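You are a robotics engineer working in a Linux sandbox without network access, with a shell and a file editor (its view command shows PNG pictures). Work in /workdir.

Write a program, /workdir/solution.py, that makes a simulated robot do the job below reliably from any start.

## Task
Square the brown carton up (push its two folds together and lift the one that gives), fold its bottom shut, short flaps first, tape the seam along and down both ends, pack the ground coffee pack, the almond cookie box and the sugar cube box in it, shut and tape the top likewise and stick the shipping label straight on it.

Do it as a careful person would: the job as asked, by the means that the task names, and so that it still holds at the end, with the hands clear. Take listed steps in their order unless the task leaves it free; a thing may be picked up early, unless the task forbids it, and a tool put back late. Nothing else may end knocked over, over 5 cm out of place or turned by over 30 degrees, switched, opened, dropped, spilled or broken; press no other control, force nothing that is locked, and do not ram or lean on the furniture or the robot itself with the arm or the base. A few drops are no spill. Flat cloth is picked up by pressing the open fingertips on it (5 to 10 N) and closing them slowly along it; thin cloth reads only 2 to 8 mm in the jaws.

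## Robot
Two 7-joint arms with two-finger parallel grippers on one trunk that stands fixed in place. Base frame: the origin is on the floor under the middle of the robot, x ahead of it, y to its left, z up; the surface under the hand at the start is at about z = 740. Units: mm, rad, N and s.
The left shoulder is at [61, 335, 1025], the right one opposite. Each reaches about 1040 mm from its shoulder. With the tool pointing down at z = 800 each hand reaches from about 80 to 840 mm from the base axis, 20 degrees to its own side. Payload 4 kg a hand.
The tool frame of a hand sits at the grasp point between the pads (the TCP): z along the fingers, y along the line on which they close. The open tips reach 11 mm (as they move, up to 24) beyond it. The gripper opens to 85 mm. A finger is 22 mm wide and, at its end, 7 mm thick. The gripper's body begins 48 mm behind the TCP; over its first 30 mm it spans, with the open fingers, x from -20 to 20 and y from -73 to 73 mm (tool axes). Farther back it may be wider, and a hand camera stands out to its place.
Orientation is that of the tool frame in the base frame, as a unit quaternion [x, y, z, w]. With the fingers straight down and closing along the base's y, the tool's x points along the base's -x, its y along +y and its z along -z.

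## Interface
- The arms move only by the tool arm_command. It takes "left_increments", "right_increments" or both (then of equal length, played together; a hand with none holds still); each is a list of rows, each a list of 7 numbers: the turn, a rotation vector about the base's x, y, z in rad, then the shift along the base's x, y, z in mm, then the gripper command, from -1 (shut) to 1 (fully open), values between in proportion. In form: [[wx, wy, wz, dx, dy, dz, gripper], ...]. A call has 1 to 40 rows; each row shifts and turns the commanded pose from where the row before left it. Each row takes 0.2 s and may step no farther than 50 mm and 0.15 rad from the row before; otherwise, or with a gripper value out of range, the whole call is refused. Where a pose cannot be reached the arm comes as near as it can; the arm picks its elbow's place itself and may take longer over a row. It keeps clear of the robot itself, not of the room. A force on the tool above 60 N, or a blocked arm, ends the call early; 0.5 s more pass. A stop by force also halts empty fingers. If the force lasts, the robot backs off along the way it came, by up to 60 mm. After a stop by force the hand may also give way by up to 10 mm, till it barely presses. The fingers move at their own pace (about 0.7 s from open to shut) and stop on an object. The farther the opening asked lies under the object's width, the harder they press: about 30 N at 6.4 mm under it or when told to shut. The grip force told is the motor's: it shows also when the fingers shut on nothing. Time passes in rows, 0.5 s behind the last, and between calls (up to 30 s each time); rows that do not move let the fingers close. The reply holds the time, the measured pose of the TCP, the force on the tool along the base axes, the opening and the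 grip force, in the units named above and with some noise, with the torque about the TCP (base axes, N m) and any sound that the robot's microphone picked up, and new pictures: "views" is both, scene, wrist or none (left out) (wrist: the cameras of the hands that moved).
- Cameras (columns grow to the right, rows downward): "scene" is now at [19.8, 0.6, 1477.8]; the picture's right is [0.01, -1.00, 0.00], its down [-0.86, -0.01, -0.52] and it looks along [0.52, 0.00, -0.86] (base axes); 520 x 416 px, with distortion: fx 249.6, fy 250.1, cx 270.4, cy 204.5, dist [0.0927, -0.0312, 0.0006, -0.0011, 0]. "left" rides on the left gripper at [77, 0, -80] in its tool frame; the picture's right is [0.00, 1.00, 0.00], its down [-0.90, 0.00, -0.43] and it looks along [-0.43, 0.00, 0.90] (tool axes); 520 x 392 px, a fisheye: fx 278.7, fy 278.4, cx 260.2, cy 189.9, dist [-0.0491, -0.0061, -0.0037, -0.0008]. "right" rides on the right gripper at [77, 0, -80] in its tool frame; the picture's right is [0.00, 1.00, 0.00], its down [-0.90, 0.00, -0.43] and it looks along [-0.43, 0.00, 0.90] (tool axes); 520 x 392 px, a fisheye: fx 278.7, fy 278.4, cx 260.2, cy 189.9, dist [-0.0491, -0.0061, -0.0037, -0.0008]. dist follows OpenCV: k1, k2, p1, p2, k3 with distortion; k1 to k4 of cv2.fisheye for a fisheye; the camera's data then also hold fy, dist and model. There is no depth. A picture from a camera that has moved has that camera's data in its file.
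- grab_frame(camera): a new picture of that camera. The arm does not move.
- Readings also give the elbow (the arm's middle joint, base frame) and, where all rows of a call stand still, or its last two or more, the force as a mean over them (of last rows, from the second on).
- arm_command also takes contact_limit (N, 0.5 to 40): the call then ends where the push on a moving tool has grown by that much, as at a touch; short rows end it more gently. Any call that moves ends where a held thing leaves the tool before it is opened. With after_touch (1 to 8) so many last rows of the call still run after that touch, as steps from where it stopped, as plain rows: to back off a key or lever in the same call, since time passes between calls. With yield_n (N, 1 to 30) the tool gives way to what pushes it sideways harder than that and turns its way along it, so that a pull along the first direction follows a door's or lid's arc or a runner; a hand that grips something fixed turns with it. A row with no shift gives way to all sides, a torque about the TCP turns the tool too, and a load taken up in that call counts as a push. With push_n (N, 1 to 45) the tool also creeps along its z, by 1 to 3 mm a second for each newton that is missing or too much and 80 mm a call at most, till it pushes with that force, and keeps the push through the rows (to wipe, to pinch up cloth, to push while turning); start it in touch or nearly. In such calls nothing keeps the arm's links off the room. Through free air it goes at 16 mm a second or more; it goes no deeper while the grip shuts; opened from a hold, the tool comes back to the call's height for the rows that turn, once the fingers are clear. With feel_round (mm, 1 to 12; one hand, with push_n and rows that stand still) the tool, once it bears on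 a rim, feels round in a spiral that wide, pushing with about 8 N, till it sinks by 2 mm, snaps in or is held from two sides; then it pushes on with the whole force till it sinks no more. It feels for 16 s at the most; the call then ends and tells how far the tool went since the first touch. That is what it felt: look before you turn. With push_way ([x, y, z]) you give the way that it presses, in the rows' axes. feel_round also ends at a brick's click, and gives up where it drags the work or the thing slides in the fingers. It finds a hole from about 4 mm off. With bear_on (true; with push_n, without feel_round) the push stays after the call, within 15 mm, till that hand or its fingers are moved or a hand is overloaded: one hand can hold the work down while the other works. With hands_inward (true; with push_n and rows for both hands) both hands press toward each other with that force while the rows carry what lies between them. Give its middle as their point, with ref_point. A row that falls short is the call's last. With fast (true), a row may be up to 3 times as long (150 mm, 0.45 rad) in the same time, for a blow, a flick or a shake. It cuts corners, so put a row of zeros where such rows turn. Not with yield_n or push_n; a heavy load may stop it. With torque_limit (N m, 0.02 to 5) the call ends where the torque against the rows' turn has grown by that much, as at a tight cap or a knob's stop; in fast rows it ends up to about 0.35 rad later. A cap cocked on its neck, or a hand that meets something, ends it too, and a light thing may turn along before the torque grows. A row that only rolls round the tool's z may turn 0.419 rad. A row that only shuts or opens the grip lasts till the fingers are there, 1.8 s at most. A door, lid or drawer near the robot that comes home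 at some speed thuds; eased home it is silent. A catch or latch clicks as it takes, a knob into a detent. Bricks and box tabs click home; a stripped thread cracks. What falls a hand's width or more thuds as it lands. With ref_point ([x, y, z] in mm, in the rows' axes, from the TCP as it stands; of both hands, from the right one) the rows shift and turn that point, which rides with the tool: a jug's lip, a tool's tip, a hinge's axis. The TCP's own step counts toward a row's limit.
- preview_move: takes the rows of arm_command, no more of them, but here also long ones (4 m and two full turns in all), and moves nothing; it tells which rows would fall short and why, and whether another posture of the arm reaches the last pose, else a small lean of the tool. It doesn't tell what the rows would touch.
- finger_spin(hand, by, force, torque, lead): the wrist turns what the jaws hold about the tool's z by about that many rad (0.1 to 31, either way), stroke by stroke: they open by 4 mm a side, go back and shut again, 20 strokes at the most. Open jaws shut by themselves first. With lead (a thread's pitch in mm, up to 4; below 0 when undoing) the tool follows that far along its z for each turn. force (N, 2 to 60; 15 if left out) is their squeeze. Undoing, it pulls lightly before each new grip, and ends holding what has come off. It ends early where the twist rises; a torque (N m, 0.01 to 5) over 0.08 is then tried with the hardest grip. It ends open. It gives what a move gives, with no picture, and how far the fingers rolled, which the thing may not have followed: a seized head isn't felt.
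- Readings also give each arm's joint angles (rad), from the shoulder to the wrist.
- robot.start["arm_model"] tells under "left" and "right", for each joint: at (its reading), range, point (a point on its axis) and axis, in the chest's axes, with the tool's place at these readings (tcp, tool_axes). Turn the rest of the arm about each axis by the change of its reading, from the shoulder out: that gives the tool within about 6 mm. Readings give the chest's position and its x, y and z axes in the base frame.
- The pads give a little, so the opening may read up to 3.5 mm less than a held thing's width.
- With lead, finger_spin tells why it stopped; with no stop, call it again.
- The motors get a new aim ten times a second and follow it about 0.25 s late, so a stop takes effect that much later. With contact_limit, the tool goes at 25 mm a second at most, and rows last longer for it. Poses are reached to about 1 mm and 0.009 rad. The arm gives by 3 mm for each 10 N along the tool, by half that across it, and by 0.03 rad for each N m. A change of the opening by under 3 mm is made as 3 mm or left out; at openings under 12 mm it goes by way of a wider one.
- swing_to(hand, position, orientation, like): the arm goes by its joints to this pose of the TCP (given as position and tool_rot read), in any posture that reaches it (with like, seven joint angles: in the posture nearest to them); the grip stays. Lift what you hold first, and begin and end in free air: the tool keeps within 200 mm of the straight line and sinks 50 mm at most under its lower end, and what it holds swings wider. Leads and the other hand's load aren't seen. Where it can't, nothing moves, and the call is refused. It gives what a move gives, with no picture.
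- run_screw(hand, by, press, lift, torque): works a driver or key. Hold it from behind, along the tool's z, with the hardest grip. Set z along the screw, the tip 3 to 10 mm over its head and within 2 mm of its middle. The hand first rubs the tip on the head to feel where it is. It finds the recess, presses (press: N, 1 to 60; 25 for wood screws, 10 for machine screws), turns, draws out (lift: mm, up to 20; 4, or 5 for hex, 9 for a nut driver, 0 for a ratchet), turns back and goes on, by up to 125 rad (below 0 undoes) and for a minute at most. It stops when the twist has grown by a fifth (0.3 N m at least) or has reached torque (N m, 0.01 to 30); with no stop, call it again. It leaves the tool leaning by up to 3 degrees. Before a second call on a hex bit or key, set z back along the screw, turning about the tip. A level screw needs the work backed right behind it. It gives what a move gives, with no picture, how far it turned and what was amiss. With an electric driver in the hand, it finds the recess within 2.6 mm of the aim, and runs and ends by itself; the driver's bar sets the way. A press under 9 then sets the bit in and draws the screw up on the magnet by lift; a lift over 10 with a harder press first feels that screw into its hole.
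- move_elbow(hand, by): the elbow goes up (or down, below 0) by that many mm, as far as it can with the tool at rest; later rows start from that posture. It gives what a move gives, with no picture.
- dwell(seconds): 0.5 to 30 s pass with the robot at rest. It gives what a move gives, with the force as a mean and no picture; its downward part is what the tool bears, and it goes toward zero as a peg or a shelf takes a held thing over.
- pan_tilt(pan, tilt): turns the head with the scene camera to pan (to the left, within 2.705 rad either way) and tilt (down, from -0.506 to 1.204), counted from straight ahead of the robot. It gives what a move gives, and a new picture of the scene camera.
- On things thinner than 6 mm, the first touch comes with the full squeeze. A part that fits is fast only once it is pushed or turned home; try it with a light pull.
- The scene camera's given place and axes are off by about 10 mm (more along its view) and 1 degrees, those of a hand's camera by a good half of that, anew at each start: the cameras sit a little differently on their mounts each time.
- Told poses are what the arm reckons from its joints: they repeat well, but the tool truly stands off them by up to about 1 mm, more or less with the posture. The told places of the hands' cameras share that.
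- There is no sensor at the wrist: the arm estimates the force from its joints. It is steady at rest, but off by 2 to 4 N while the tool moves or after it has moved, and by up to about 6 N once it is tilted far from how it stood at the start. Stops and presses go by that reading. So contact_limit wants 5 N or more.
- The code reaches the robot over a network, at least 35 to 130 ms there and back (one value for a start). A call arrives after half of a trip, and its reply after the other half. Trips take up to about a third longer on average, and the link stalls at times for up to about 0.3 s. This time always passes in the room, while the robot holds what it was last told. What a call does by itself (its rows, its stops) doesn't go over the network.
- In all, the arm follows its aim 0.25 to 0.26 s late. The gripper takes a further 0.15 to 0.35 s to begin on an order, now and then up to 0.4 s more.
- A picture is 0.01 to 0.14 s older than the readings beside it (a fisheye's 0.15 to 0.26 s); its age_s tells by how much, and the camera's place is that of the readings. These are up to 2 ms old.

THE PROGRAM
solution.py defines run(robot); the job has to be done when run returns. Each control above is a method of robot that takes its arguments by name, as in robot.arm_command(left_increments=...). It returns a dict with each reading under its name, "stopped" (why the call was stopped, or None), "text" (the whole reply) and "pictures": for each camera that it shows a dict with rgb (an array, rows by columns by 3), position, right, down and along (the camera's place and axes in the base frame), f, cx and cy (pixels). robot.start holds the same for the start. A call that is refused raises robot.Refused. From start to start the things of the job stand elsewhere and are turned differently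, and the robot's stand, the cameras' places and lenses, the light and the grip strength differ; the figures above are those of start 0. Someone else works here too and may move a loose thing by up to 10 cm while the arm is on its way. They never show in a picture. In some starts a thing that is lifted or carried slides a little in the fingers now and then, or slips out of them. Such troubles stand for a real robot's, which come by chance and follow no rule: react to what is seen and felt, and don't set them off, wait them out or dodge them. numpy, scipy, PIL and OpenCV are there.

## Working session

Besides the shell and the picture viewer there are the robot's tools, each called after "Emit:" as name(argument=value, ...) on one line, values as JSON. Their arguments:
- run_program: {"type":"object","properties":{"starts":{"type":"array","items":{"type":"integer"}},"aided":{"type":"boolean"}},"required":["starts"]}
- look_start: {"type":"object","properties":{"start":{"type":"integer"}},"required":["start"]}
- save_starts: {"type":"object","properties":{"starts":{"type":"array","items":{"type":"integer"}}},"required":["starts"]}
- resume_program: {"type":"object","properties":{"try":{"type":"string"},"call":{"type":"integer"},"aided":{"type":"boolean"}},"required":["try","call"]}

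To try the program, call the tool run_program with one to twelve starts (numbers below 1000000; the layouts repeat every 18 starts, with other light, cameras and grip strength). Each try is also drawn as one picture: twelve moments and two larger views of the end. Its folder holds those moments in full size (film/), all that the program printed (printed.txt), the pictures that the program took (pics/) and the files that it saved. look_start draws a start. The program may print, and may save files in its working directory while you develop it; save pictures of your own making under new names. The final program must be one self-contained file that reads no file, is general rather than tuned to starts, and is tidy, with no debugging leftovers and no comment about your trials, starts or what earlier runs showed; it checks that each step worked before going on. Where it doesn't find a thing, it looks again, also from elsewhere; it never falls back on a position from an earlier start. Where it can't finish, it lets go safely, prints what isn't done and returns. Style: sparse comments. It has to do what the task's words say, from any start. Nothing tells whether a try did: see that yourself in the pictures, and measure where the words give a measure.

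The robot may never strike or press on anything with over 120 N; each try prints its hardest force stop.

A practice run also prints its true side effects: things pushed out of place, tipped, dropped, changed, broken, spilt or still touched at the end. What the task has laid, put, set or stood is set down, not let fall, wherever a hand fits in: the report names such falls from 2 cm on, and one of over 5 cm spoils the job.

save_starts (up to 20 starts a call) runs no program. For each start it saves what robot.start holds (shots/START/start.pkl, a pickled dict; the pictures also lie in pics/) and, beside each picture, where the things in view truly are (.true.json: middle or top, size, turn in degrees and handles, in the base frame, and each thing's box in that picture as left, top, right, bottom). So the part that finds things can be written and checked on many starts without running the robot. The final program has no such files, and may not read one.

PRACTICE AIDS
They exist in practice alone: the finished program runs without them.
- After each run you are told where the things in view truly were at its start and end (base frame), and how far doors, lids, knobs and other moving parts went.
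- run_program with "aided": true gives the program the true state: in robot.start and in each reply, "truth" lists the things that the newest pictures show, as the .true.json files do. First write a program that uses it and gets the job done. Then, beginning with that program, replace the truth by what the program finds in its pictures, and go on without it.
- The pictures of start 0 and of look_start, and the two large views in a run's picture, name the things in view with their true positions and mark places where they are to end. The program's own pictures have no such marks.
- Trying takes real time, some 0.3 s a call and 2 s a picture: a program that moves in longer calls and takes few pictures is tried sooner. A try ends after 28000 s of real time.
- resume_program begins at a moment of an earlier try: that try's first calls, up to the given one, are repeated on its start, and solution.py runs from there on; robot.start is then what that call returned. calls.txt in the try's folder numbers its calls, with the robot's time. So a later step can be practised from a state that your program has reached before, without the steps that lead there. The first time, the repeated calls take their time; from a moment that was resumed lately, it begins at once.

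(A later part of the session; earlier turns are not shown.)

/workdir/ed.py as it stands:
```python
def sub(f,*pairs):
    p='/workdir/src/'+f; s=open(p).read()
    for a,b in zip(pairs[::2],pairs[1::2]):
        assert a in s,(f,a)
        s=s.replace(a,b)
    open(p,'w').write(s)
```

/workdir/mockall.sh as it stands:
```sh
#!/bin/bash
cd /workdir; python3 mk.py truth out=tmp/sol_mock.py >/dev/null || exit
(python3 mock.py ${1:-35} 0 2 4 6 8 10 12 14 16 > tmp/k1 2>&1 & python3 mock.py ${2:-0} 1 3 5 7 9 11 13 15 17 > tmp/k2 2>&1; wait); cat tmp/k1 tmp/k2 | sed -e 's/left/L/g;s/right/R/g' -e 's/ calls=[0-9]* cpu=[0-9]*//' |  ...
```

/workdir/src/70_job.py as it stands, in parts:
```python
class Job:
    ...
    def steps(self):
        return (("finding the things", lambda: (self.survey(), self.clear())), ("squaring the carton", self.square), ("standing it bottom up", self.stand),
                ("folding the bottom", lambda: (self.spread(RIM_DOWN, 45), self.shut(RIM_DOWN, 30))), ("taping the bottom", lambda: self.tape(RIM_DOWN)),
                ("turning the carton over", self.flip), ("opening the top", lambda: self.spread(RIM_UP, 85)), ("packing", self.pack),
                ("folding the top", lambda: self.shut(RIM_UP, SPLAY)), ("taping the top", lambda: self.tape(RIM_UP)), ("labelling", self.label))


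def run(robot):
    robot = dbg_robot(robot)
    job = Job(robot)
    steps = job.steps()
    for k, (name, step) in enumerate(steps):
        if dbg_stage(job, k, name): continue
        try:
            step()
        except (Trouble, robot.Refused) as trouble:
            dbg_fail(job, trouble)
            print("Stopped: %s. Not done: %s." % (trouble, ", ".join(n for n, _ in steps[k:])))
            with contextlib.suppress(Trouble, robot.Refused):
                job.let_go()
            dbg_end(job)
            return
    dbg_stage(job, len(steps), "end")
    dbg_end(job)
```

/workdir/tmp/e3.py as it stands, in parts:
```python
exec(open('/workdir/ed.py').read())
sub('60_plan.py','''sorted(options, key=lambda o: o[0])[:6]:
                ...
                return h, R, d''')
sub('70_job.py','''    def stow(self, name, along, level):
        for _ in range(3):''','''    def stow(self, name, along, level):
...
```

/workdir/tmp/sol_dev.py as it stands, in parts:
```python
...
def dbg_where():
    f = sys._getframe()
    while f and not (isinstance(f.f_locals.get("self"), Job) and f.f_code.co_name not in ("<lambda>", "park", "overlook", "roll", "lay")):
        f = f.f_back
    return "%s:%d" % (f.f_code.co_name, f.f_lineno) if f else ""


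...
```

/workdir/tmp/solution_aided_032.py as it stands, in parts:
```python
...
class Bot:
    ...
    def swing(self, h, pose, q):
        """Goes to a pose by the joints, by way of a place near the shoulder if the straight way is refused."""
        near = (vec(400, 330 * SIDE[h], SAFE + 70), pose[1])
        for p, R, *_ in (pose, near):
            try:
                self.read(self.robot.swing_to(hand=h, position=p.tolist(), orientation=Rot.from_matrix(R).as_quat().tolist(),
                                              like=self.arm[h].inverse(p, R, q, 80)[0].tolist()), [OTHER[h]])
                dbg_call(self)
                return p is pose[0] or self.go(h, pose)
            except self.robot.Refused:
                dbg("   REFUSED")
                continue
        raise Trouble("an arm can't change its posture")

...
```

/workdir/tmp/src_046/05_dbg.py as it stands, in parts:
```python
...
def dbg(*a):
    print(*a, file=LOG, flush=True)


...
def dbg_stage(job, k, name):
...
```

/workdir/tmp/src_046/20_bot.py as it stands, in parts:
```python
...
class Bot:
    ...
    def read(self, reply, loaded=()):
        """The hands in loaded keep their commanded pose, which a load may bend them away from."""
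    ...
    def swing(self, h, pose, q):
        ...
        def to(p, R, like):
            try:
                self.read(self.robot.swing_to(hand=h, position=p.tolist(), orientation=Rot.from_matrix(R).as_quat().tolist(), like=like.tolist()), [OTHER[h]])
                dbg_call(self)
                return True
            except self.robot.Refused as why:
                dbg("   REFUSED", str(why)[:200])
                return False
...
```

```bash
cd /workdir; cat src/40_cam.py src/42_looks.py
```

```text
LENS, LENS_AXES = vec(77, 0, -80), tool((-0.43, 0, 0.9027), Y)


def climb(score, x, steps, sizes=(1, 0.3)):
    """Where the score is greatest near x."""
    x = np.asarray(x, float)
    for size in sizes:
        simplex = x + size * np.vstack([0 * x, np.diag(steps)])
        x = minimize(lambda v: -score(v), x, method="Nelder-Mead", options={"initial_simplex": simplex, "xatol": 0.1, "fatol": np.inf}).x
    return x


def paint(canvas, uv, value=1):
    cv2.fillConvexPoly(canvas, cv2.convexHull(np.round(np.clip(uv, -3e4, 3e4) * 16).astype(np.int32)), value, cv2.LINE_8, 4)


class View:
    """A picture with the camera that took it."""

    def __init__(self, pic):
        self.rgb = np.asarray(pic["rgb"])
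        self.eye = vec(*pic["position"])
        self.axes = Rot.from_matrix(np.column_stack([pic["right"], pic["down"], pic["along"]])).as_matrix()
        self.f, self.c = vec(pic["f"], pic.get("fy", pic["f"])), vec(pic["cx"], pic["cy"])
        self.k, self.fisheye = np.append(pic.get("dist", []), np.zeros(5)), pic.get("model") == "fisheye"
        self.tool = self.axes @ LENS_AXES.T
        self.tcp = self.eye - self.tool @ LENS
        self.maps = {}

    def mounted(self, error):
        """The view with its camera shifted (mm) and turned about the fingertips (degrees), both in its own axes."""
        view, pivot = copy.copy(self), (vec(0, 0, 8) - LENS) @ LENS_AXES
        view.axes = self.axes @ cv2.Rodrigues(np.radians(error[3:]))[0]
        view.eye = self.eye + self.axes @ (error[:3] + pivot) - view.axes @ pivot
        return view

    def project(self, points):
        x, y, z = np.moveaxis((points - self.eye) @ self.axes, -1, 0)
        k = self.k
        if self.fisheye:
            r = np.maximum(np.hypot(x, y), 1e-9)
            t = np.minimum(np.arctan2(r, z), 1.5)
            s = t * (1 + t**2 * (k[0] + t**2 * (k[1] + t**2 * (k[2] + t**2 * k[3])))) / r
            return np.stack([x * s, y * s], -1) * self.f + self.c
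        x, y = x / np.maximum(z, 1e-3), y / np.maximum(z, 1e-3)
        r = np.minimum(x * x + y * y, 2.6)
        s = 1 + r * (k[0] + r * (k[1] + r * k[4]))
        return np.stack([x * s + 2 * k[2] * x * y + k[3] * (r + 2 * x * x), y * s + k[2] * (r + 2 * y * y) + 2 * k[3] * x * y], -1) * self.f + self.c

    def sample(self, points, image):
        uv = np.atleast_2d(self.project(points).astype(np.float32).T).T
        return cv2.remap(image, uv[..., 0], uv[..., 1], cv2.INTER_LINEAR).reshape(points.shape[:-1] + image.shape[2:])

    def hues(self):
        """Red over green, green over blue and the brightness, as logarithms."""
        r, g, b = np.log(cv2.GaussianBlur(self.rgb.astype(np.float32), (0, 0), 0.7) + 6).transpose(2, 0, 1)
        return r - g, g - b, np.maximum(np.maximum(r, g), b)

    def cast(self):
        """The hue in which this camera shows the steel table."""
        u, w, light = (self.sample(Place(0, 0, 0).put(filled(380, 850, -450, 100, 0, 6)), m) for m in self.hues())
        grey = (np.abs(u - 0.05) < 0.11) & (np.abs(w - 0.07) < 0.13) & (light > 4.6) & (light < 5.48)
        return (float(np.median(u[grey])), float(np.median(w[grey]))) if grey.sum() > 50 else (0.06, 0.09)

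    def classify(self, cast, opening=None):
        """Maps that tell from -1 to 1 whether a pixel is of a kind; they are 0 where the hand's own fingers are."""
        u, w, light = self.hues()
        unclipped = np.clip((5.55 - light) / 0.06, 0, 1)
        u, w = u - cast[0] * unclipped, w - cast[1] * unclipped
        least, chroma = np.minimum.reduce, np.hypot(u, w)
        ink = cv2.morphologyEx(light, cv2.MORPH_BLACKHAT, np.ones((21, 21), np.uint8))
        maps = {"red": (u - 1.2 * np.abs(w) - 0.12) / 0.1, "yellow": least([w - 1.7 * u - 0.1, w - np.interp(light, (4.7, 5.3), (0.62, 0.27))]) / 0.1, "blue": (-u - w - 0.22) / 0.12,
                "orange": least([(u + w - 0.66) / 0.1, (w - 0.7 * u) / 0.08, (3 * u - w) / 0.08]),
                "brown": least([(u - 0.095) / 0.04, (w - 0.11) / 0.06, (w - 0.6 * u) / 0.05, (2.6 * u - w) / 0.05]),
                "black": least([(4.6 - light) / 0.25, (0.3 - chroma) / 0.1]), "white": least([(light - 5.1) / 0.2, (0.18 - chroma) / 0.06]),
                "ink": (ink - 0.3) / 0.2, "any": 1 + 0 * u}
        for kind in ("red", "yellow", "blue"):
            maps[kind] = np.maximum(maps[kind], np.clip((light - 5.25) / 0.2, 0, 0.7) - 1)
        seen = np.ones(u.shape, np.float32)
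        if self.fisheye:
            seen[np.hypot(*(np.indices(u.shape).T - self.c[::-1]).T) > 262] = 0
            for part in finger_parts(opening):
                paint(seen, self.project(self.tcp + part @ self.tool.T), 0)
        self.maps = {kind: np.clip(m, -1, 1) * seen for kind, m in maps.items()}
        return self


def finger_parts(opening):
    w, z = opening / 2, tip(opening)
    pad = np.vstack([block(-13, 11, w - 0.7, w + 8, z - 42, z - 1), block(-10, 8, w, w + 14, z - 42, z - 5)])
    link = np.vstack([block(-15, 15, w + 2, w + 36, z - 52, z - 41), block(-17, 17, 0, min(72, w + 60), -75, -68)])
    return [part * (1, s, 1) for part in (pad, link) for s in (1, -1)]


def mount_error(views):
    """How a hand's camera sits off its told place, from the outline of the open fingertips."""
    view, bright = views[0], np.max([v.rgb.max(2) for v in views], 0).astype(np.float32)
    edges = (((10, 44.5, 8.8), (10, 49, 8.8), Z), ((10, 50.3, 7), (10, 50.3, 2), Y), ((6, 42.1, 9), (-8, 42.4, 9), -Y), ((-12, 43.5, 5), (-12, 43.4, -16), -Y))
    rim = np.vstack([np.linspace(a, b, 10) * (1, s, 1) for a, b, _ in edges for s in (1, -1)]) @ view.tool.T + view.tcp
    out = np.repeat([n * (1, s, 1) for _, _, n in edges for s in (1, -1)], 10, 0) @ view.tool.T

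    def error(x):
        return vec(*x[:3], 0, 0, x[3])

    def contrast(x, width):
        outside, inside = view.mounted(error(x)).sample(np.array([rim + out * width, rim - out * width]), bright)
        return float(np.tanh((outside - inside) / 120).mean())
    x = max(itertools.product(*[range(-18, 19, 3)] * 3, [0]), key=lambda x: contrast(x, 2.5))
    for width in (2, 1, 0.5):
        x = climb(lambda x: contrast(x, width), x, (1.5, 1.5, 1.5, 0.7))
    return error(x)


class Sight:
    """A view's maps around some points, redrawn as a plain pinhole picture, in which convex parts can be tried."""

    def __init__(self, view, points, coarse=1):
        self.eye, self.axes = view.eye, tool(points.mean(0) - view.eye, view.axes[:, 0])
        self.f, self.corner = view.f[0] / coarse, 0
        uv = np.clip(self.project(points), -1.6 * self.f, 1.6 * self.f)
        self.corner, self.size = uv.min(0), np.ptp(uv, axis=0).astype(int) + 2
        pixels = (np.indices(self.size).T + self.corner) / self.f
        rays = self.eye + np.dstack([pixels, np.ones(self.size[::-1])]) @ self.axes.T
        uv = view.project(rays).astype(np.float32)
        self.maps = {kind: cv2.remap(cv2.blur(m, (coarse | 1,) * 2), uv, None, cv2.INTER_LINEAR) for kind, m in view.maps.items()}

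    def project(self, points):
        q = (points - self.eye) @ self.axes
        return q[:, :2] / np.maximum(q[:, 2:], 1) * self.f - self.corner

    def score(self, parts):
        """How well the parts (kind, weight, points), the later before the earlier, agree with the picture; their area in view; their whole area."""
        shapes = [self.project(points) for _, _, points in parts]
        uv = np.vstack(shapes)
        (a, b), (c, d) = np.clip(uv.min(0), 0, self.size - 1).astype(int), np.clip(uv.max(0) + 2, 1, self.size).astype(int)
        canvas = np.zeros((d - b, c - a), np.uint8)
        for k, uv in enumerate(shapes):
            paint(canvas, uv - (a, b), k + 1)
        sums = np.zeros(3)
        for k, (kind, weight, _) in enumerate(parts):
            own = canvas == k + 1
            sums += weight * self.maps[kind][b:d, a:c][own].sum(), abs(weight) * self.maps["any"][b:d, a:c][own].sum(), abs(weight) * own.sum()
        return sums


def halo(kind, size, z, middle=0, width=20):
    return kind, -0.5, block(middle - size[0] / 2 - width, middle + size[0] / 2 + width, -size[1] / 2 - width, size[1] / 2 + width, z, z)


def on_leaflet(weight, up, across, height, width):
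    return "ink", weight, vec(*[(13 + 0.45 * t, b, 0.89 * t) for t in (up - height / 2, up + height / 2) for b in (across - width / 2, across + width / 2)])


def goods_looks(kind, a, b, c):
    body = block(-a / 2, a / 2, -b / 2, b / 2, 0, c)
    return [halo(kind, (a, b), c / 2), (kind, 0.5, body), (kind, 2, body[1::2]), (kind, 0.6, block(7 - a / 2, a / 2 - 7, 7 - b / 2, b / 2 - 7, c, c))]


COLOUR = dict(zip(GOODS, ("red", "yellow", "blue")))
LOOKS = {
    "flat carton": [halo("brown", (341, 241), 5, 70.5), ("brown", 1, block(-99, 240, -120.5, 120.5, 2, 10)),
                    *(("ink", 6, block(37, 42, 52 * s, 120 * s, 11, 11)) for s in (1, -1))],
    "tape gun": [("red", 1, block(-152, -26, -27.5, -6.5, 14, 44)), ("orange", 1, drum(36, 10, 54, 5, 53, 24)), ("red", 1, drum(36, 10, 37, 54, 54, 24))],
    "label": [halo("black", (110, 120), 15, 30), ("black", 1, block(-25, 85, -60, 60, 0, 18)), ("black", 1, block(-15, 39, -45, 45, 0, 72)),
              ("any", 0, block(-15, 39, -45, 45, 75, 75)), ("white", 1, block(-50, 50, -29, 29, 75, 75))],
    "leaflet": [*(on_leaflet(-0.5, up, 0, 85, 410) for up in (47, 132, 217)), *(on_leaflet(1, 217, b, 55, 48) for b in (150, 50, -50, -150)),
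                *(on_leaflet(1, 132, b, 50, 66) for b in (150, 50, -50)), *(on_leaflet(1, 47, b, 55, 85) for b in (100, -100))],
    **{name: goods_looks(COLOUR[name], *size) for name, size in GOODS.items()},
}
YAWS = {"flat carton": range(-150, 21, 10), "tape gun": range(0, 360, 10), "label": range(-72, 73, 8), "leaflet": range(-72, 73, 8),
        **{name: range(0, 180, 10) for name in GOODS}}


def tube_looks(lean=8):
    """The squared carton lying on a short wall; it leans to the left."""
    walls = block(-121, 121, -73, 73, 0, 208 * cosd(lean))
    return [halo("brown", (242, 146 + 208 * sind(lean)), 200), ("brown", 1, walls + np.outer(walls[:, 2] - 103, Y * sind(lean)))]


def open_looks(rim, far, near, splay, skew):
    """The open carton; its short flaps stand out by the angles far and near, its long ones by splay, give or take skew."""
    parts = [("brown", 1, block(-104, 104, -74, 74, rim - 60, rim - 2))]
    for out, angle in zip((X, -X, Y, -Y), (far, near, splay + skew, splay - skew)):
        half, away, z = (68, 102, rim - 4) if out[0] else (99, 72, rim)
        axes = np.array([np.cross(Z, out), out * cosd(angle) - Z * sind(angle), Z * cosd(angle) + out * sind(angle)])
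        parts.append(("brown", 1, block(-half, half, -2, 2, 0, 70) @ axes + out * away + Z * z))
    return parts


def open_shape(rim, short, splay):
    """What a fit of the open carton needs if its flaps stand out by about those angles."""
    return lambda *angles: open_looks(rim, *angles), (short, 3 - short / 10), (short, 3 - short / 10), (splay, 3 + abs(splay) / 3), (0, 3)


def shut_looks(top, taped):
    """The shut carton; its seam is a dark line or lies under tape."""
    seam = ("orange", 0.5, block(-104, 104, -24, 24, top, top)) if taped else ("ink", 8, block(-98, 98, -0.8, 0.8, top, top))
    return [halo("brown", (208, 148), top, 0, 12), ("any", 0, block(-108, 108, -78, 78, 0, top - 60)), ("brown", 1, block(-104, 104, -74, 74, top - 90, top)), seam]


def label_looks(z):
    return [halo("white", (100, 58), z, 0, 10), ("white", 1, block(-50, 50, -29, 29, z, z)), ("white", 0.2, block(-45, 45, -25, 25, z, z))]


def placed(parts, place, shear=0):
    return [(kind, weight, place.put(points + np.outer(points[:, 1], X * sind(shear)))) for kind, weight, points in parts]


def match(views, shape, start, steps, margin=30):
    """Refines the numbers in start till the parts shape(numbers) suit the views; gives them, the agreement (up to 1) and the score."""
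    start, steps = np.asarray(start, float), np.asarray(steps, float)
    around = (np.vstack([points for _, _, points in shape(start)])[:, None] + margin * block(-1, 1, -1, 1, 0, 0)).reshape(-1, 3)

    def score(x, least=-1):
        parts = [part for part in shape(x) if part[1] >= least]
        return np.sum([sight.score(parts) for sight in sights], 0)
    x = start
    for coarse in (3, 1):
        sights = [Sight(view, around, coarse) for view in views]
        stiff = 3e-4 * score(start)[1]
        x = climb(lambda x: score(x)[0] - stiff * (((x - start) / steps)**2).sum(), x, steps * coarse / 3)
    total, seen, whole = np.transpose([score(x), score(x, 0)])
    agreement, of_body = total / np.maximum(seen, 0.4 * whole / len(views) + 1)
    return x, min(agreement, 2 * of_body), total[0] / (whole[0] + 1)


def candidates(view, parts, centre, reach, yaws):
    """The few places around centre at which the parts, as seen from above, suit a view best."""
    grid = centre * (1, 1, 0) + Z * TABLE + np.moveaxis(np.mgrid[-reach - 250:reach + 251:5, -reach - 250:reach + 251:5, :1], 0, -1)[:, :, 0]
    plans = [view.sample(grid + Z * (points[:, 2].mean() + points[:, 2].max()) / 2, view.maps[kind]) * weight for kind, weight, points in parts]
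    half, found = int(max(np.hypot(*points[:, :2].T).max() for _, _, points in parts) / 5) + 1, []
    for yaw in yaws:
        stencil = np.zeros((2 * half + 1,) * 2, np.uint8)
        for k, (_, _, points) in enumerate(parts):
            paint(stencil, (points @ rot(Z, yaw).T)[:, 1::-1] / 5 + half, k + 1)
        score = sum(cv2.filter2D(plan, -1, np.float32(stencil == k + 1), borderType=cv2.BORDER_CONSTANT) for k, plan in enumerate(plans))[50:-50, 50:-50]
        i, j = np.unravel_index(score.argmax(), score.shape)
        found.append((-score[i, j], Place(*grid[50 + i, 50 + j, :2], yaw)))
    out = []
    for _, place in sorted(found, key=lambda f: f[0]):
        if all(norm(place.c - p.c) > 40 or abs(wrap(place.yaw - p.yaw)) > 35 for p in out):
            out.append(place)
    return out[:3]


def locate(views, parts, guesses):
    """The fits (agreement, place) of the parts near the guesses, the best first."""
    fits = [match(views, lambda x: placed(parts, Place(*x)), (*g.c[:2], g.yaw), (8, 8, 4)) for g in guesses]
    return [(agreement, Place(*x)) for x, agreement, _ in sorted(fits, key=lambda f: -f[2])]


def gun_in_hand(view):
    """How the gun sits in the hand, from the circles on its roll, and how sharp they are."""
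    log = np.log(cv2.GaussianBlur(view.rgb.astype(np.float32), (0, 0), 0.8) + 6)
    circle = vec(*[(cosd(t), sind(t), 0) for t in range(0, 360, 5)])
    radii, heights = vec(14.1, 36.2, 38.7, 54.3)[:, None, None], vec(3.9, 0, 0, 0)[:, None, None]
    rings = (("red", 28, 1), ("red", 35, 1), ("orange", 41, 1), ("orange", 46, 1), ("orange", 52, 1), ("orange", 57, -0.5))

    def world(x, points):
        return view.tcp + (x[:3] + points @ Gun(droop=x[3]).R) @ view.tool.T

    def colours(x):
        return sum(view.sample(world(x, circle * r), view.maps[kind]).mean() * w for kind, r, w in rings)

    def sharpness(x, width):
        points = world(x, np.array([circle * (radii + w) + Z * heights for w in (-width, width)]))
        inside, outside = view.sample(points.reshape(2, -1, 3), log).reshape(2, 4, -1, 3)
        seen = view.sample(points.reshape(2, -1, 3), view.maps["any"]).min(0).reshape(4, -1) > 0.99
        step = np.vstack([(outside - inside)[:3].sum(-1) * [[-1], [-1], [1]], np.abs(outside - inside)[3].sum(-1)])
        return float(((np.tanh(step / 0.7) * seen).sum(1) / np.maximum(seen.sum(1), 25)).mean())
    fits = []
    for droop in (2, 13, 24, 35):
        x = max(itertools.product(range(48, 105, 5), [-27], range(-40, 61, 5)), key=lambda x: colours(vec(*x, droop)))
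        x = climb(lambda x: colours(vec(*x, droop)), x, (3, 2, 3), (1,))
        fits.append(climb(lambda x: sharpness(x, 1.2), (*x, droop), (2, 1.5, 2, 3)))
    x = max(fits, key=lambda x: sharpness(x, 1.2))
    x = climb(lambda x: sharpness(x, 0.5), x, (0.5, 0.5, 0.5, 1.5))
    return Gun(vec(36.3, 10, 25.5) - Gun(droop=x[3]).R @ x[:3], x[3]), sharpness(x, 0.8)
```

```bash
cd /workdir; cat > tmp/e4.py <<'E'
exec(open('/workdir/ed.py').read())
sub('70_job.py','''    for k, (name, step) in enumerate(steps):
        if dbg_stage(job, k, name): continue
        try:
            step()
        except (Trouble, robot.Refused) as trouble:''','''    for k, (_, step) in enumerate(steps):
        if dbg_stage(job, k, _): continue
        try:
            step()
        except Exception as trouble:''',
'''", ".join(n for n, _ in steps[k:])''','''", ".join(name for name, _ in steps[k:])''')
sub('20_bot.py','''            except self.robot.Refused as why:
                dbg("   REFUSED", str(why)[:200])''','''            except self.robot.Refused:
                dbg("   REFUSED")''')
E
python3 tmp/e4.py; sed -n 188,197p src/05_dbg.py; ./mockall.sh 2>&1 | tail -40; python3 mk.py inspect
```

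```text
def dbg_end(job):
    if not MOCK:
        dbg_peek(job.bot, "end")


def dbg_fail(job, trouble):
    dbg("FAILED", trouble, "|", " ".join("%s:%d" % (f.name, f.lineno) for f in traceback.extract_tb(trouble.__traceback__)))
    dbg_peek(job.bot, "failed")
    for h in HANDS:
        dbg_peek(job.bot, "failed", h)
     open_tube:1504 hands 14; open_tube:1505 hands 15; lay_strip:1782 hands 19; let_go:1989 L UNR [6] -3; let_go:1992 L UNR [6] -1
Stopped: the seam isn't taped. Not done: taping the bottom, turning the carton over, opening the top, packing, folding the top, taping the top, labelling.
start 10 t=439 peerL1 carrL!2 see_L!3 see_R1 let_L2 
     open_tube:1504 hands 14; open_tube:1505 hands 15; lay_strip:1782 hands 19; let_go:1989 L UNR [6] -3; let_go:1992 L UNR [6] -1
Stopped: the seam isn't taped. Not done: taping the bottom, turning the carton over, opening the top, packing, folding the top, taping the top, labelling.
start 12 t=481 survR3 pickL2 carrL3 let_L1 
     put_down:1864 L table -3; open_tube:1504 hands 14; open_tube:1505 hands 15; lay_strip:1782 hands 19
Stopped: the seam isn't taped. Not done: taping the bottom, turning the carton over, opening the top, packing, folding the top, taping the top, labelling.
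start 14 t=430 squaR1 carrR1 carrL0 see_L!3 see_R0 let_L2 
     open_tube:1504 hands 14; open_tube:1505 hands 15; lay_strip:1782 hands 19; let_go:1989 L UNR [6] -3; let_go:1992 L UNR [6] -1
Stopped: the seam isn't taped. Not done: taping the bottom, turning the carton over, opening the top, packing, folding the top, taping the top, labelling.
start 16 t=417 survR3 carrR0 carrL1 
     open_tube:1504 hands 14; open_tube:1505 hands 15; hold_seam:1654 L limit [4] 0; lay_strip:1782 hands 19
Stopped: the seam isn't taped. Not done: taping the bottom, turning the carton over, opening the top, packing, folding the top, taping the top, labelling.
start 1 t=448 survR2 peerL1 carrL2 holdR0 holdR0 holdR0 let_L1 
     open_tube:1504 hands 14; open_tube:1505 hands 15
Stopped: the seam isn't taped. Not done: taping the bottom, turning the carton over, opening the top, packing, folding the top, taping the top, labelling.
start 3 t=510 survR3 pickL1 carrR0 carrL3 see_R0 holdR0 holdR0 holdR0 let_L1 
     put_down:1864 L table -3; open_tube:1504 hands 14; open_tube:1505 hands 15
Stopped: the seam isn't taped. Not done: taping the bottom, turning the carton over, opening the top, packing, folding the top, taping the top, labelling.
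start 5 t=414 see_L!3 tapeR1 let_L2 
     open_tube:1504 hands 14; open_tube:1505 hands 15; let_go:1989 L UNR [6] -2; let_go:1992 L limit [6] 0
Stopped: the seam isn't taped. Not done: taping the bottom, turning the carton over, opening the top, packing, folding the top, taping the top, labelling.
start 7 t=432 survR3 peerL1 carrR0 holdR1 holdR0 let_L0 
     open_tube:1504 hands 14; open_tube:1505 hands 15; lay_strip:1790 R limit [6] 0; hold_seam:1646 R limit [6] 0
Stopped: the seam isn't taped. Not done: taping the bottom, turning the carton over, opening the top, packing, folding the top, taping the top, labelling.
start 9 t=396 tapeR1 
     open_tube:1504 hands 14; open_tube:1505 hands 15
Stopped: the seam isn't taped. Not done: taping the bottom, turning the carton over, opening the top, packing, folding the top, taping the top, labelling.
start 11 t=414 see_L!4 see_R1 tapeR1 let_L2 
     open_tube:1504 hands 14; open_tube:1505 hands 15; let_go:1989 L UNR [6] -3; let_go:1992 L UNR [6] -1
Stopped: the seam isn't taped. Not done: taping the bottom, turning the carton over, opening the top, packing, folding the top, taping the top, labelling.
start 13 t=411 peerL1 see_R1 holdR0 let_L0 
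     open_tube:1504 hands 14; open_tube:1505 hands 15
Stopped: the seam isn't taped. Not done: taping the bottom, turning the carton over, opening the top, packing, folding the top, taping the top, labelling.
start 15 t=412 see_R1 holdR0 let_L0 
     open_tube:1504 hands 14; open_tube:1505 hands 15
Stopped: the seam isn't taped. Not done: taping the bottom, turning the carton over, opening the top, packing, folding the top, taping the top, labelling.
start 17 t=424 survR3 carrR0 carrL0 tapeR2 tapeR1 tapeR1 let_L0 
     open_tube:1504 hands 14; open_tube:1505 hands 15
2102 lines
```

```bash
cd /workdir; grep -n "snap\|rip" mock.py | cut -c1-260; sed -n 36,42p src/05_dbg.py
```

```text
26:            r[h+'_grip_width']=21 if w=='fetch_gun' and s.w[h]==0 else s.w[h]+6 if w in('pick','put_down') else s.w[h]
64:        r=s.reply('row %d changed by'%n if touch else None,'rip snap' if m.dbg_where().startswith('tape_near_end') else 'rip')
def dbg_where():
    f = sys._getframe()
    while f and not (isinstance(f.f_locals.get("self"), Job) and f.f_code.co_name not in ("<lambda>", "park", "overlook", "roll", "lay")):
        f = f.f_back
    return "%s:%d" % (f.f_code.co_name, f.f_lineno) if f else ""
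```

```bash
cd /workdir; python3 - <<'E'
s=open('mock.py').read()
s=s.replace("if m.dbg_where().startswith('tape_near_end') else","if 'near + push' in __import__('linecache').getline(m.__file__,int(m.dbg_where().split(':')[1])) else")
open('mock.py','w').write(s)
E
./mockall.sh 2>&1 | sed -e 's/open_tube:[0-9]* hands 1[45];\? *//g' | tail -40; python3 mk.py inspect
```

```text
start 0 t=564 peerL2 slidR1 carrR0 see_L!2 takeL2 labeL!3 
     lay_strip:1782 hands 16
start 2 t=629 survL3 peerR1 peerR0 carrR1 see_L!2 see_R1 see_L!2 pickL1 pickL1 holdL1 takeL1 labeL!3 
     take_folds:1476 R tape gun 4; lay_strip:1782 hands 16
start 4 t=592 peerL1 peerR1 carrL2 see_L!3 carrL1 see_L!2 aim_L1 labeL!3 
     lay_strip:1782 hands 16
start 6 t=576 survR3 see_L!3 see_L!3 takeL1 labeL!3 
     lay_strip:1782 hands 16
start 8 t=600 see_L!4 see_R1 carrL1 see_L!2 takeL2 labeL!3 
     lay_strip:1782 hands 16
start 10 t=580 peerL1 carrL!2 see_L!3 see_R1 carrL1 see_L!2 takeL1 labeL!3 
     lay_strip:1782 hands 16
start 12 t=624 survR3 pickL2 carrL3 carrL1 see_L!2 takeL2 labeL!3 
     put_down:1864 L table -3; lay_strip:1782 hands 16
start 14 t=574 squaR1 carrR1 carrL0 see_L!3 see_R0 carrL1 see_L!2 takeL2 labeL!3 
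     lay_strip:1782 hands 16
start 16 t=579 survR3 carrR0 carrL1 see_L2 takeL3 labeL!3 
     hold_seam:1654 L limit [4] 0; lay_strip:1782 hands 16
start 1 t=590 survR2 peerL1 carrL2 tapeR0 carrL0 see_L!2 takeL1 aim_L1 labeL!3 
     
start 3 t=649 survR3 pickL1 carrR0 carrL3 see_R0 tapeR0 carrL0 see_L!2 takeL2 aim_L!1 labeL!3 
     put_down:1864 L table -3; 
start 5 t=569 see_L!3 tapeR1 carrR1 see_L!3 takeL2 labeL!3 
     
start 7 t=558 survR3 peerL1 carrR0 tapeR1 see_L!2 takeL1 labeL!3 
     lay_strip:1790 R limit [6] 0; taped:1548 R limit [6] 0
start 9 t=561 tapeR1 carrR1 carrL1 see_L!2 takeL2 labeL!3 
     
start 11 t=558 see_L!4 see_R1 carrL1 see_L!2 takeL2 labeL!3 
     
start 13 t=542 peerL1 see_R1 see_L!2 takeL1 labeL!3 
     
start 15 t=566 see_R1 see_L!2 takeL2 
     
start 17 t=586 survR3 carrR0 carrL0 tapeR2 carrR1 carrL0 see_L!2 tapeR1 takeL2 labeL!3 
     
2102 lines
```

Emit:
run_program(starts=[233,232,221,240,244,245,246,247,248,249,250,251], aided=true)

```text
start 233: the program ran to its end; ended at 747 s after 378 calls; force stops 0; side effects: none; picture: runs/047_start233/film.png
truly, at the start (base frame, mm): brown carton middle [429.0, -206.0, 742.0], turned -78.0 degrees; ground coffee pack middle [367.0, -19.0, 760.0], turned 30.0 degrees; brown carton inside top [386.0, -215.0, 813.0], turned -78.0 degrees; almond cookie box middle [366.0, 93.0, 759.0], turned -13.0 degrees; sugar cube box middle [514.0, 24.0, 755.0], turned -113.0 degrees; shipping label middle [653.0, 36.0, 815.0], turned -88.0 degrees; brown carton back wall middle [458.0, -343.0, 751.0], turned to 178.0 degrees (shut 90.0, open 0.0); brown carton back top flap middle [542.0, -325.0, 751.0], turned to 0.0 degrees (shut 90.0, open 0.0); brown carton left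 wall middle [423.0, -176.0, 748.0], turned to 2.0 degrees (shut 90.0, open 0.0); brown carton front top flap middle [514.0, -188.0, 742.0], turned to 0.0 degrees (shut 90.0, open 0.0); brown carton back bottom flap middle [373.0, -360.0, 751.0], turned to 0.0 degrees (shut 90.0, open 0.0); brown carton left top flap middle [504.0, -159.0, 748.0], turned to 0.0 degrees (shut 90.0, open 0.0); brown carton front bottom flap middle [345.0, -223.0, 742.0], turned to 0.0 degrees (shut 90.0, open 0.0); brown carton left bottom flap middle [343.0, -193.0, 748.0], turned to 0.0 degrees (shut 90.0, open 0.0); label feeder middle [683.0, 37.0, 777.0], turned -88.0 degrees; red tape gun middle [532.0, -533.0, 769.0], turned 13.0 degrees
truly, at the end (base frame, mm): brown carton middle [475.0, -141.0, 792.0], turned 14.0 degrees; shipping label middle [488.0, -173.0, 845.0], turned -75.0 degrees; red tape gun middle [533.0, -535.0, 769.0], turned 12.0 degrees; brown carton back top flap middle [506.0, -245.0, 843.0], turned to 90.0 degrees (shut 90.0, open 0.0); brown carton left top flap middle [430.0, -226.0, 839.0], turned to 89.9 degrees (shut 90.0, open 0.0); brown carton back wall middle [515.0, -279.0, 792.0], turned to 92.2 degrees (shut 90.0, open 0.0); brown carton left wall middle [396.0, -236.0, 792.0], turned to 87.8 degrees (shut 90.0, open 0.0); red napkin middle [652.0, 271.0, 748.0], its own corners [[622.0, 398.0, 741.0], [691.0, 216.0, 754.0], [669.0, 318.0, 755.0], [780.0, 265.0, 749.0]], 36% lying open; brown carton front top flap middle [483.0, -176.0, 843.0], turned to 90.2 degrees (shut 90.0, open 0.0); brown carton right top flap middle [559.0, -195.0, 839.0], turned to 89.9 degrees (shut 90.0, open 0.0); brown carton right wall middle [594.0, -185.0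, 792.0], turned to 87.8 degrees (shut 90.0, open 0.0)
truly, parts that move: brown carton back wall turns from 90 (shut) to 0 (open) degrees: 178 at the start, 50.9 to 178 on the way, 92.2 at the end; brown carton back top flap turns from 90 (shut) to 0 (open) degrees: 0 at the start, -76.6 to 90.3 on the way, 90 at the end; brown carton left wall turns from 90 (shut) to 0 (open) degrees: 2 at the start, 2 to 129.1 on the way, 87.8 at the end; brown carton front top flap turns from 90 (shut) to 0 (open) degrees: 0 at the start, -70.3 to 90.3 on the way, 90.2 at the end; brown carton back bottom flap turns from 90 (shut) to 0 (open) degrees: 0 at the start, -29.7 to 90.3 on the way, 90 at the end; brown carton left top flap turns from 90 (shut) to 0 (open) degrees: 0 at the start, 0 to 107 on the way, 89.9 at the end; brown carton front bottom flap turns from 90 (shut) to 0 (open) degrees: 0 at the start, -48.6 to 90.3 on the way, 90 at the end; brown carton left bottom flap turns from 90 (shut) to 0 (open) degrees: 0 at the start, 0 to 111.7 on the way, 89.7 at the end

start 232: the program ran to its end; ended at 740 s after 376 calls; force stops 0; side effects: none; picture: runs/047_start232/film.png
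truly, at the start (base frame, mm): brown carton middle [450.0, -195.0, 742.0], turned -90.0 degrees; ground coffee pack middle [385.0, -15.0, 760.0], turned 2.0 degrees; brown carton inside top [405.0, -195.0, 813.0], turned -90.0 degrees; almond cookie box middle [519.0, -40.0, 759.0], turned 159.0 degrees; sugar cube box middle [519.0, 96.0, 755.0], turned 44.0 degrees; shipping label middle [625.0, 25.0, 815.0], turned -90.0 degrees; brown carton back top flap middle [536.0, -335.0, 751.0], turned to 0.0 degrees (shut 90.0, open 0.0); brown carton back wall middle [450.0, -335.0, 751.0], turned to 178.0 degrees (shut 90.0, open 0.0); brown carton back bottom flap middle [364.0, -335.0, 751.0], turned to 0.0 degrees (shut 90.0, open 0.0); brown carton front top flap middle [536.0, -195.0, 742.0], turned to 0.0 degrees (shut 90.0, open 0.0); red tape gun middle [494.0, -568.0, 769.0], turned 5.0 degrees; brown carton left top flap middle [533.0, -165.0, 748.0], turned to 0.0 degrees (shut 90.0, open 0.0); brown carton left wall middle [450.0, -165.0, 748.0], turned to 2.0 degrees (shut 90.0, open 0.0); brown carton front bottom flap middle [364.0, -195.0, 742.0], turned to 0.0 degrees (shut 90.0, open 0.0); brown carton left bottom flap middle [368.0, -165.0, 748.0], turned to 0.0 degrees (shut 90.0, open 0.0); carton leaflet middle [839.0, -295.0, 873.0], turned -90.0 degrees
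truly, at the end (base frame, mm): brown carton middle [491.0, -136.0, 792.0], turned 14.0 degrees; shipping label middle [505.0, -169.0, 845.0], turned -75.0 degrees; red tape gun middle [498.0, -570.0, 769.0], turned 4.0 degrees; brown carton back top flap middle [523.0, -240.0, 843.0], turned to 90.0 degrees (shut 90.0, open 0.0); brown carton left top flap middle [446.0, -220.0, 839.0], turned to 89.9 degrees (shut 90.0, open 0.0); brown carton back wall middle [531.0, -274.0, 792.0], turned to 92.5 degrees (shut 90.0, open 0.0); brown carton left wall middle [412.0, -230.0, 792.0], turned to 87.5 degrees (shut 90.0, open 0.0); red napkin middle [652.0, 271.0, 748.0], its own corners [[622.0, 398.0, 741.0], [691.0, 216.0, 754.0], [669.0, 318.0, 755.0], [780.0, 265.0, 749.0]], 36% lying open; brown carton front top flap middle [500.0, -171.0, 843.0], turned to 90.2 degrees (shut 90.0, open 0.0); brown carton right top flap middle [576.0, -191.0, 839.0], turned to 89.9 degrees (shut 90.0, open 0.0); brown carton right wall middle [610.0, -181.0, 792.0], turned to 87.5 degrees (shut 90.0, open 0.0)
truly, parts that move: brown carton back top flap turns from 90 (shut) to 0 (open) degrees: 0 at the start, -77 to 90.3 on the way, 90 at the end; brown carton back wall turns from 90 (shut) to 0 (open) degrees: 178 at the start, 51 to 178 on the way, 92.5 at the end; brown carton back bottom flap turns from 90 (shut) to 0 (open) degrees: 0 at the start, -41.1 to 90.3 on the way, 90 at the end; brown carton front top flap turns from 90 (shut) to 0 (open) degrees: 0 at the start, -71.5 to 90.3 on the way, 90.2 at the end; brown carton left top flap turns from 90 (shut) to 0 (open) degrees: 0 at the start, 0 to 107.6 on the way, 89.9 at the end; brown carton left wall turns from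 90 (shut) to 0 (open) degrees: 2 at the start, 2 to 129 on the way, 87.5 at the end; brown carton front bottom flap turns from 90 (shut) to 0 (open) degrees: 0 at the start, -37.9 to 90.3 on the way, 90 at the end; brown carton left bottom flap turns from 90 (shut) to 0 (open) degrees: 0 at the start, 0 to 111.8 on the way, 89.7 at the end

start 221: the program ran to its end; ended at 734 s after 369 calls; force stops 0; side effects: none; picture: runs/047_start221/film.png
truly, at the start (base frame, mm): brown carton middle [567.0, -167.0, 742.0], turned -59.0 degrees; ground coffee pack middle [494.0, 28.0, 760.0], turned 9.0 degrees; brown carton inside top [529.0, -190.0, 813.0], turned -59.0 degrees; almond cookie box middle [498.0, 163.0, 759.0], turned 93.0 degrees; sugar cube box middle [614.0, 103.0, 755.0], turned -106.0 degrees; shipping label middle [706.0, 77.0, 815.0], turned -94.0 degrees; brown carton left bottom flap middle [481.0, -184.0, 748.0], turned to 0.0 degrees (shut 90.0, open 0.0); brown carton front bottom flap middle [494.0, -212.0, 742.0], turned to 0.0 degrees (shut 90.0, open 0.0); brown carton left wall middle [552.0, -141.0, 748.0], turned to 2.0 degrees (shut 90.0, open 0.0); brown carton back bottom flap middle [567.0, -331.0, 751.0], turned to 0.0 degrees (shut 90.0, open 0.0); brown carton left top flap middle [622.0, -98.0, 748.0], turned to 0.0 degrees (shut 90.0, open 0.0); brown carton back wall middle [640.0, -286.0, 751.0], turned to 178.0 degrees (shut 90.0, open 0.0); brown carton front top flap middle [641.0, -122.0, 742.0], turned to 0.0 degrees (shut 90.0, open 0.0); label feeder middle [736.0, 75.0, 777.0], turned -94.0 degrees; brown carton back top flap middle [714.0, -241.0, 751.0], turned to 0.0 degrees (shut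 90.0, open 0.0)
truly, at the end (base frame, mm): brown carton middle [501.0, -130.0, 792.0], turned 14.0 degrees; shipping label middle [518.0, -163.0, 845.0], turned -76.0 degrees; red tape gun middle [604.0, -508.0, 769.0], turned -4.0 degrees; brown carton back top flap middle [534.0, -233.0, 843.0], turned to 90.0 degrees (shut 90.0, open 0.0); brown carton left top flap middle [458.0, -214.0, 839.0], turned to 89.9 degrees (shut 90.0, open 0.0); brown carton back wall middle [543.0, -268.0, 792.0], turned to 92.6 degrees (shut 90.0, open 0.0); brown carton left wall middle [423.0, -224.0, 792.0], turned to 87.4 degrees (shut 90.0, open 0.0); brown carton front top flap middle [510.0, -165.0, 843.0], turned to 90.2 degrees (shut 90.0, open 0.0); brown carton right top flap middle [587.0, -184.0, 839.0], turned to 89.9 degrees (shut 90.0, open 0.0); red napkin middle [752.0, 321.0, 748.0], its own corners [[722.0, 448.0, 741.0], [791.0, 267.0, 754.0], [769.0, 368.0, 755.0], [880.0, 315.0, 749.0]], 36% lying open
truly, parts that move: brown carton left bottom flap turns from 90 (shut) to 0 (open) degrees: 0 at the start, 0 to 110.3 on the way, 89.7 at the end; brown carton front bottom flap turns from 90 (shut) to 0 (open) degrees: 0 at the start, -32 to 90.3 on the way, 90 at the end; brown carton left wall turns from 90 (shut) to 0 (open) degrees: 2 at the start, 2 to 128.6 on the way, 87.4 at the end; brown carton back bottom flap turns from 90 (shut) to 0 (open) degrees: 0 at the start, -48 to 90.3 on the way, 90 at the end; brown carton left top flap turns from 90 (shut) to 0 (open) degrees: 0 at the start, 0 to 107.9 on the way, 89.9 at the end; brown carton back wall turns from 90 (shut) to 0 (open) degrees: 178 at the start, 51.4 to 178 on the way, 92.6 at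 the end; brown carton front top flap turns from 90 (shut) to 0 (open) degrees: 0 at the start, -74.6 to 90.3 on the way, 90.2 at the end; brown carton back top flap turns from 90 (shut) to 0 (open) degrees: 0 at the start, -79.1 to 90.3 on the way, 90 at the end

start 240: the program ran to its end; ended at 738 s after 391 calls; force stops 0; side effects: none; picture: runs/047_start240/film.png
truly, at the start (base frame, mm): brown carton middle [496.0, -160.0, 742.0], turned -92.0 degrees; ground coffee pack middle [489.0, 13.0, 760.0], turned 170.0 degrees; brown carton inside top [451.0, -159.0, 813.0], turned -92.0 degrees; almond cookie box middle [454.0, 139.0, 759.0], turned -95.0 degrees; sugar cube box middle [775.0, -126.0, 755.0], turned 72.0 degrees; shipping label middle [662.0, 91.0, 815.0], turned -123.0 degrees; brown carton back wall middle [491.0, -300.0, 751.0], turned to 178.0 degrees (shut 90.0, open 0.0); brown carton back bottom flap middle [405.0, -297.0, 751.0], turned to 0.0 degrees (shut 90.0, open 0.0); brown carton back top flap middle [577.0, -303.0, 751.0], turned to 0.0 degrees (shut 90.0, open 0.0); brown carton left wall middle [497.0, -130.0, 748.0], turned to 2.0 degrees (shut 90.0, open 0.0); brown carton front bottom flap middle [410.0, -157.0, 742.0], turned to 0.0 degrees (shut 90.0, open 0.0); brown carton left bottom flap middle [414.0, -127.0, 748.0], turned to 0.0 degrees (shut 90.0, open 0.0); brown carton front top flap middle [582.0, -163.0, 742.0], turned to 0.0 degrees (shut 90.0, open 0.0); label feeder middle [687.0, 74.0, 777.0], turned -123.0 degrees; brown carton left top flap middle [579.0, -133.0, 748.0], turned to 0.0 degrees (shut 90.0, open 0.0); red tape gun middle [586.0, -496.0, 769.0], turned 10.0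 degrees
truly, at the end (base frame, mm): brown carton middle [497.0, -141.0, 792.0], turned 15.0 degrees; shipping label middle [511.0, -173.0, 845.0], turned -76.0 degrees; red tape gun middle [589.0, -500.0, 769.0], turned 9.0 degrees; brown carton back top flap middle [531.0, -243.0, 843.0], turned to 90.0 degrees (shut 90.0, open 0.0); brown carton left top flap middle [455.0, -225.0, 839.0], turned to 89.9 degrees (shut 90.0, open 0.0); brown carton back wall middle [540.0, -278.0, 792.0], turned to 92.1 degrees (shut 90.0, open 0.0); brown carton left wall middle [420.0, -236.0, 792.0], turned to 87.9 degrees (shut 90.0, open 0.0); brown carton front top flap middle [507.0, -175.0, 843.0], turned to 90.2 degrees (shut 90.0, open 0.0); brown carton right top flap middle [583.0, -193.0, 839.0], turned to 89.9 degrees (shut 90.0, open 0.0); red napkin middle [752.0, 321.0, 748.0], its own corners [[722.0, 448.0, 741.0], [791.0, 266.0, 754.0], [769.0, 368.0, 755.0], [880.0, 315.0, 749.0]], 36% lying open; brown carton right wall middle [617.0, -183.0, 792.0], turned to 87.9 degrees (shut 90.0, open 0.0)
truly, parts that move: brown carton back wall turns from 90 (shut) to 0 (open) degrees: 178 at the start, 51.4 to 178 on the way, 92.1 at the end; brown carton back bottom flap turns from 90 (shut) to 0 (open) degrees: 0 at the start, -31 to 90.3 on the way, 90 at the end; brown carton back top flap turns from 90 (shut) to 0 (open) degrees: 0 at the start, -78.3 to 90.3 on the way, 90 at the end; brown carton left wall turns from 90 (shut) to 0 (open) degrees: 2 at the start, 2 to 128.6 on the way, 87.9 at the end; brown carton front bottom flap turns from 90 (shut) to 0 (open) degrees: 0 at the start, -47.9 to 90.3 on the way, 90 at the end; brown carton left bottom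 flap turns from 90 (shut) to 0 (open) degrees: 0 at the start, 0 to 114.3 on the way, 89.7 at the end; brown carton front top flap turns from 90 (shut) to 0 (open) degrees: 0 at the start, -76.3 to 90.3 on the way, 90.2 at the end; brown carton left top flap turns from 90 (shut) to 0 (open) degrees: 0 at the start, 0 to 108 on the way, 89.9 at the end

start 244: the program ran to its end; ended at 736 s after 381 calls; force stops 0; side effects: none; picture: runs/047_start244/film.png
truly, at the start (base frame, mm): brown carton middle [522.0, -122.0, 742.0], turned -4.0 degrees; ground coffee pack middle [367.0, 84.0, 760.0], turned 14.0 degrees; brown carton inside top [519.0, -166.0, 813.0], turned -4.0 degrees; almond cookie box middle [379.0, 203.0, 759.0], turned 20.0 degrees; sugar cube box middle [504.0, 125.0, 755.0], turned -86.0 degrees; shipping label middle [664.0, 120.0, 815.0], turned -97.0 degrees; label feeder middle [694.0, 116.0, 777.0], turned -97.0 degrees; brown carton left bottom flap middle [487.0, -202.0, 748.0], turned to 0.0 degrees (shut 90.0, open 0.0); brown carton front bottom flap middle [517.0, -208.0, 742.0], turned to 0.0 degrees (shut 90.0, open 0.0); red tape gun middle [485.0, -419.0, 769.0], turned 26.0 degrees; brown carton left wall middle [492.0, -120.0, 748.0], turned to 2.0 degrees (shut 90.0, open 0.0); brown carton left top flap middle [497.0, -38.0, 748.0], turned to 0.0 degrees (shut 90.0, open 0.0); brown carton front top flap middle [528.0, -36.0, 742.0], turned to 0.0 degrees (shut 90.0, open 0.0); brown carton back bottom flap middle [656.0, -217.0, 751.0], turned to 0.0 degrees (shut 90.0, open 0.0); red napkin middle [652.0, 371.0, 748.0], its own corners [[622.0, 498.0, 741.0], [691.0, 316.0, 754.0], [669.0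, 418.0, 755.0], [780.0, 365.0, 749.0]], 36% lying open; brown carton back wall middle [662.0, -131.0, 751.0], turned to 178.0 degrees (shut 90.0, open 0.0)
truly, at the end (base frame, mm): brown carton middle [435.0, -84.0, 792.0], turned 27.0 degrees; shipping label middle [457.0, -113.0, 845.0], turned -62.0 degrees; red tape gun middle [487.0, -421.0, 769.0], turned 26.0 degrees; red napkin middle [652.0, 370.0, 747.0], its own corners [[622.0, 498.0, 741.0], [690.0, 316.0, 755.0], [669.0, 418.0, 755.0], [780.0, 365.0, 749.0]], 37% lying open; brown carton back top flap middle [489.0, -178.0, 843.0], turned to 89.9 degrees (shut 90.0, open 0.0); brown carton left top flap middle [410.0, -175.0, 839.0], turned to 89.9 degrees (shut 90.0, open 0.0); brown carton back wall middle [505.0, -210.0, 792.0], turned to 92.6 degrees (shut 90.0, open 0.0); brown carton left wall middle [379.0, -193.0, 792.0], turned to 87.4 degrees (shut 90.0, open 0.0); brown carton front top flap middle [451.0, -116.0, 843.0], turned to 90.2 degrees (shut 90.0, open 0.0); brown carton right top flap middle [530.0, -118.0, 839.0], turned to 89.9 degrees (shut 90.0, open 0.0)
truly, parts that move: brown carton left bottom flap turns from 90 (shut) to 0 (open) degrees: 0 at the start, 0 to 113.5 on the way, 89.7 at the end; brown carton front bottom flap turns from 90 (shut) to 0 (open) degrees: 0 at the start, -32.1 to 90.3 on the way, 90 at the end; brown carton left wall turns from 90 (shut) to 0 (open) degrees: 2 at the start, 2 to 129.1 on the way, 87.4 at the end; brown carton left top flap turns from 90 (shut) to 0 (open) degrees: 0 at the start, 0 to 107.1 on the way, 89.9 at the end; brown carton front top flap turns from 90 (shut) to 0 (open) degrees: 0 at the start, -77.3 to 90.3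 on the way, 90.2 at the end; brown carton back bottom flap turns from 90 (shut) to 0 (open) degrees: 0 at the start, -48.8 to 90.3 on the way, 90 at the end; brown carton back wall turns from 90 (shut) to 0 (open) degrees: 178 at the start, 50.9 to 178 on the way, 92.6 at the end; brown carton back top flap turns from 90 (shut) to 0 (open) degrees: 0 at the start, -78.6 to 90.3 on the way, 89.9 at the end

start 245: the program ran to its end; ended at 715 s after 362 calls; force stops 0; side effects: none; picture: runs/047_start245/film.png
truly, at the start (base frame, mm): brown carton middle [574.0, -126.0, 742.0], turned -91.0 degrees; ground coffee pack middle [442.0, 37.0, 760.0], turned -107.0 degrees; brown carton inside top [530.0, -125.0, 813.0], turned -91.0 degrees; almond cookie box middle [538.0, 149.0, 759.0], turned -180.0 degrees; sugar cube box middle [579.0, 28.0, 755.0], turned -16.0 degrees; shipping label middle [697.0, 100.0, 815.0], turned -104.0 degrees; brown carton back wall middle [571.0, -266.0, 751.0], turned to 178.0 degrees (shut 90.0, open 0.0); brown carton back bottom flap middle [485.0, -264.0, 751.0], turned to 0.0 degrees (shut 90.0, open 0.0); brown carton back top flap middle [658.0, -268.0, 751.0], turned to 0.0 degrees (shut 90.0, open 0.0); brown carton front bottom flap middle [488.0, -124.0, 742.0], turned to 0.0 degrees (shut 90.0, open 0.0); red tape gun middle [512.0, -536.0, 769.0], turned 5.0 degrees; carton leaflet middle [820.0, -265.0, 873.0], turned -92.0 degrees; brown carton left wall middle [575.0, -96.0, 748.0], turned to 2.0 degrees (shut 90.0, open 0.0); brown carton left bottom flap middle [492.0, -94.0, 748.0], turned to 0.0 degrees (shut 90.0, open 0.0); brown carton front top flap middle [660.0, -128.0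, 742.0], turned to 0.0 degrees (shut 90.0, open 0.0); brown carton left top flap middle [657.0, -98.0, 748.0], turned to 0.0 degrees (shut 90.0, open 0.0)
truly, at the end (base frame, mm): brown carton middle [472.0, -157.0, 792.0], turned 16.0 degrees; shipping label middle [486.0, -189.0, 845.0], turned -73.0 degrees; red tape gun middle [519.0, -537.0, 769.0], turned 5.0 degrees; brown carton back top flap middle [507.0, -259.0, 843.0], turned to 90.0 degrees (shut 90.0, open 0.0); brown carton left top flap middle [430.0, -242.0, 839.0], turned to 89.9 degrees (shut 90.0, open 0.0); brown carton back wall middle [517.0, -294.0, 792.0], turned to 92.5 degrees (shut 90.0, open 0.0); brown carton left wall middle [396.0, -253.0, 792.0], turned to 87.5 degrees (shut 90.0, open 0.0); brown carton front top flap middle [482.0, -191.0, 843.0], turned to 90.2 degrees (shut 90.0, open 0.0); brown carton right top flap middle [558.0, -208.0, 839.0], turned to 89.9 degrees (shut 90.0, open 0.0); red napkin middle [702.0, 320.0, 747.0], its own corners [[672.0, 448.0, 741.0], [741.0, 265.0, 755.0], [719.0, 368.0, 755.0], [830.0, 315.0, 749.0]], 37% lying open; brown carton right wall middle [592.0, -197.0, 792.0], turned to 87.5 degrees (shut 90.0, open 0.0)
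truly, parts that move: brown carton back wall turns from 90 (shut) to 0 (open) degrees: 178 at the start, 50.8 to 178 on the way, 92.5 at the end; brown carton back bottom flap turns from 90 (shut) to 0 (open) degrees: 0 at the start, -41.9 to 90.3 on the way, 90 at the end; brown carton back top flap turns from 90 (shut) to 0 (open) degrees: 0 at the start, -76.9 to 90.3 on the way, 90 at the end; brown carton front bottom flap turns from 90 (shut) to 0 (open) degrees: 0 at the start, -39.5 to 90.3 on the way, 90 at the end; brown carton left wall turns from 90 (shut) to 0 (open) degrees: 2 at the start, 2 to 129.2 on the way, 87.5 at the end; brown carton left bottom flap turns from 90 (shut) to 0 (open) degrees: 0 at the start, 0 to 112.9 on the way, 89.7 at the end; brown carton front top flap turns from 90 (shut) to 0 (open) degrees: 0 at the start, -78 to 90.3 on the way, 90.2 at the end; brown carton left top flap turns from 90 (shut) to 0 (open) degrees: 0 at the start, 0 to 107.8 on the way, 89.9 at the end

start 246: the program ran to its end; ended at 825 s after 414 calls; force stops 0; side effects: none; picture: runs/047_start246/film.png
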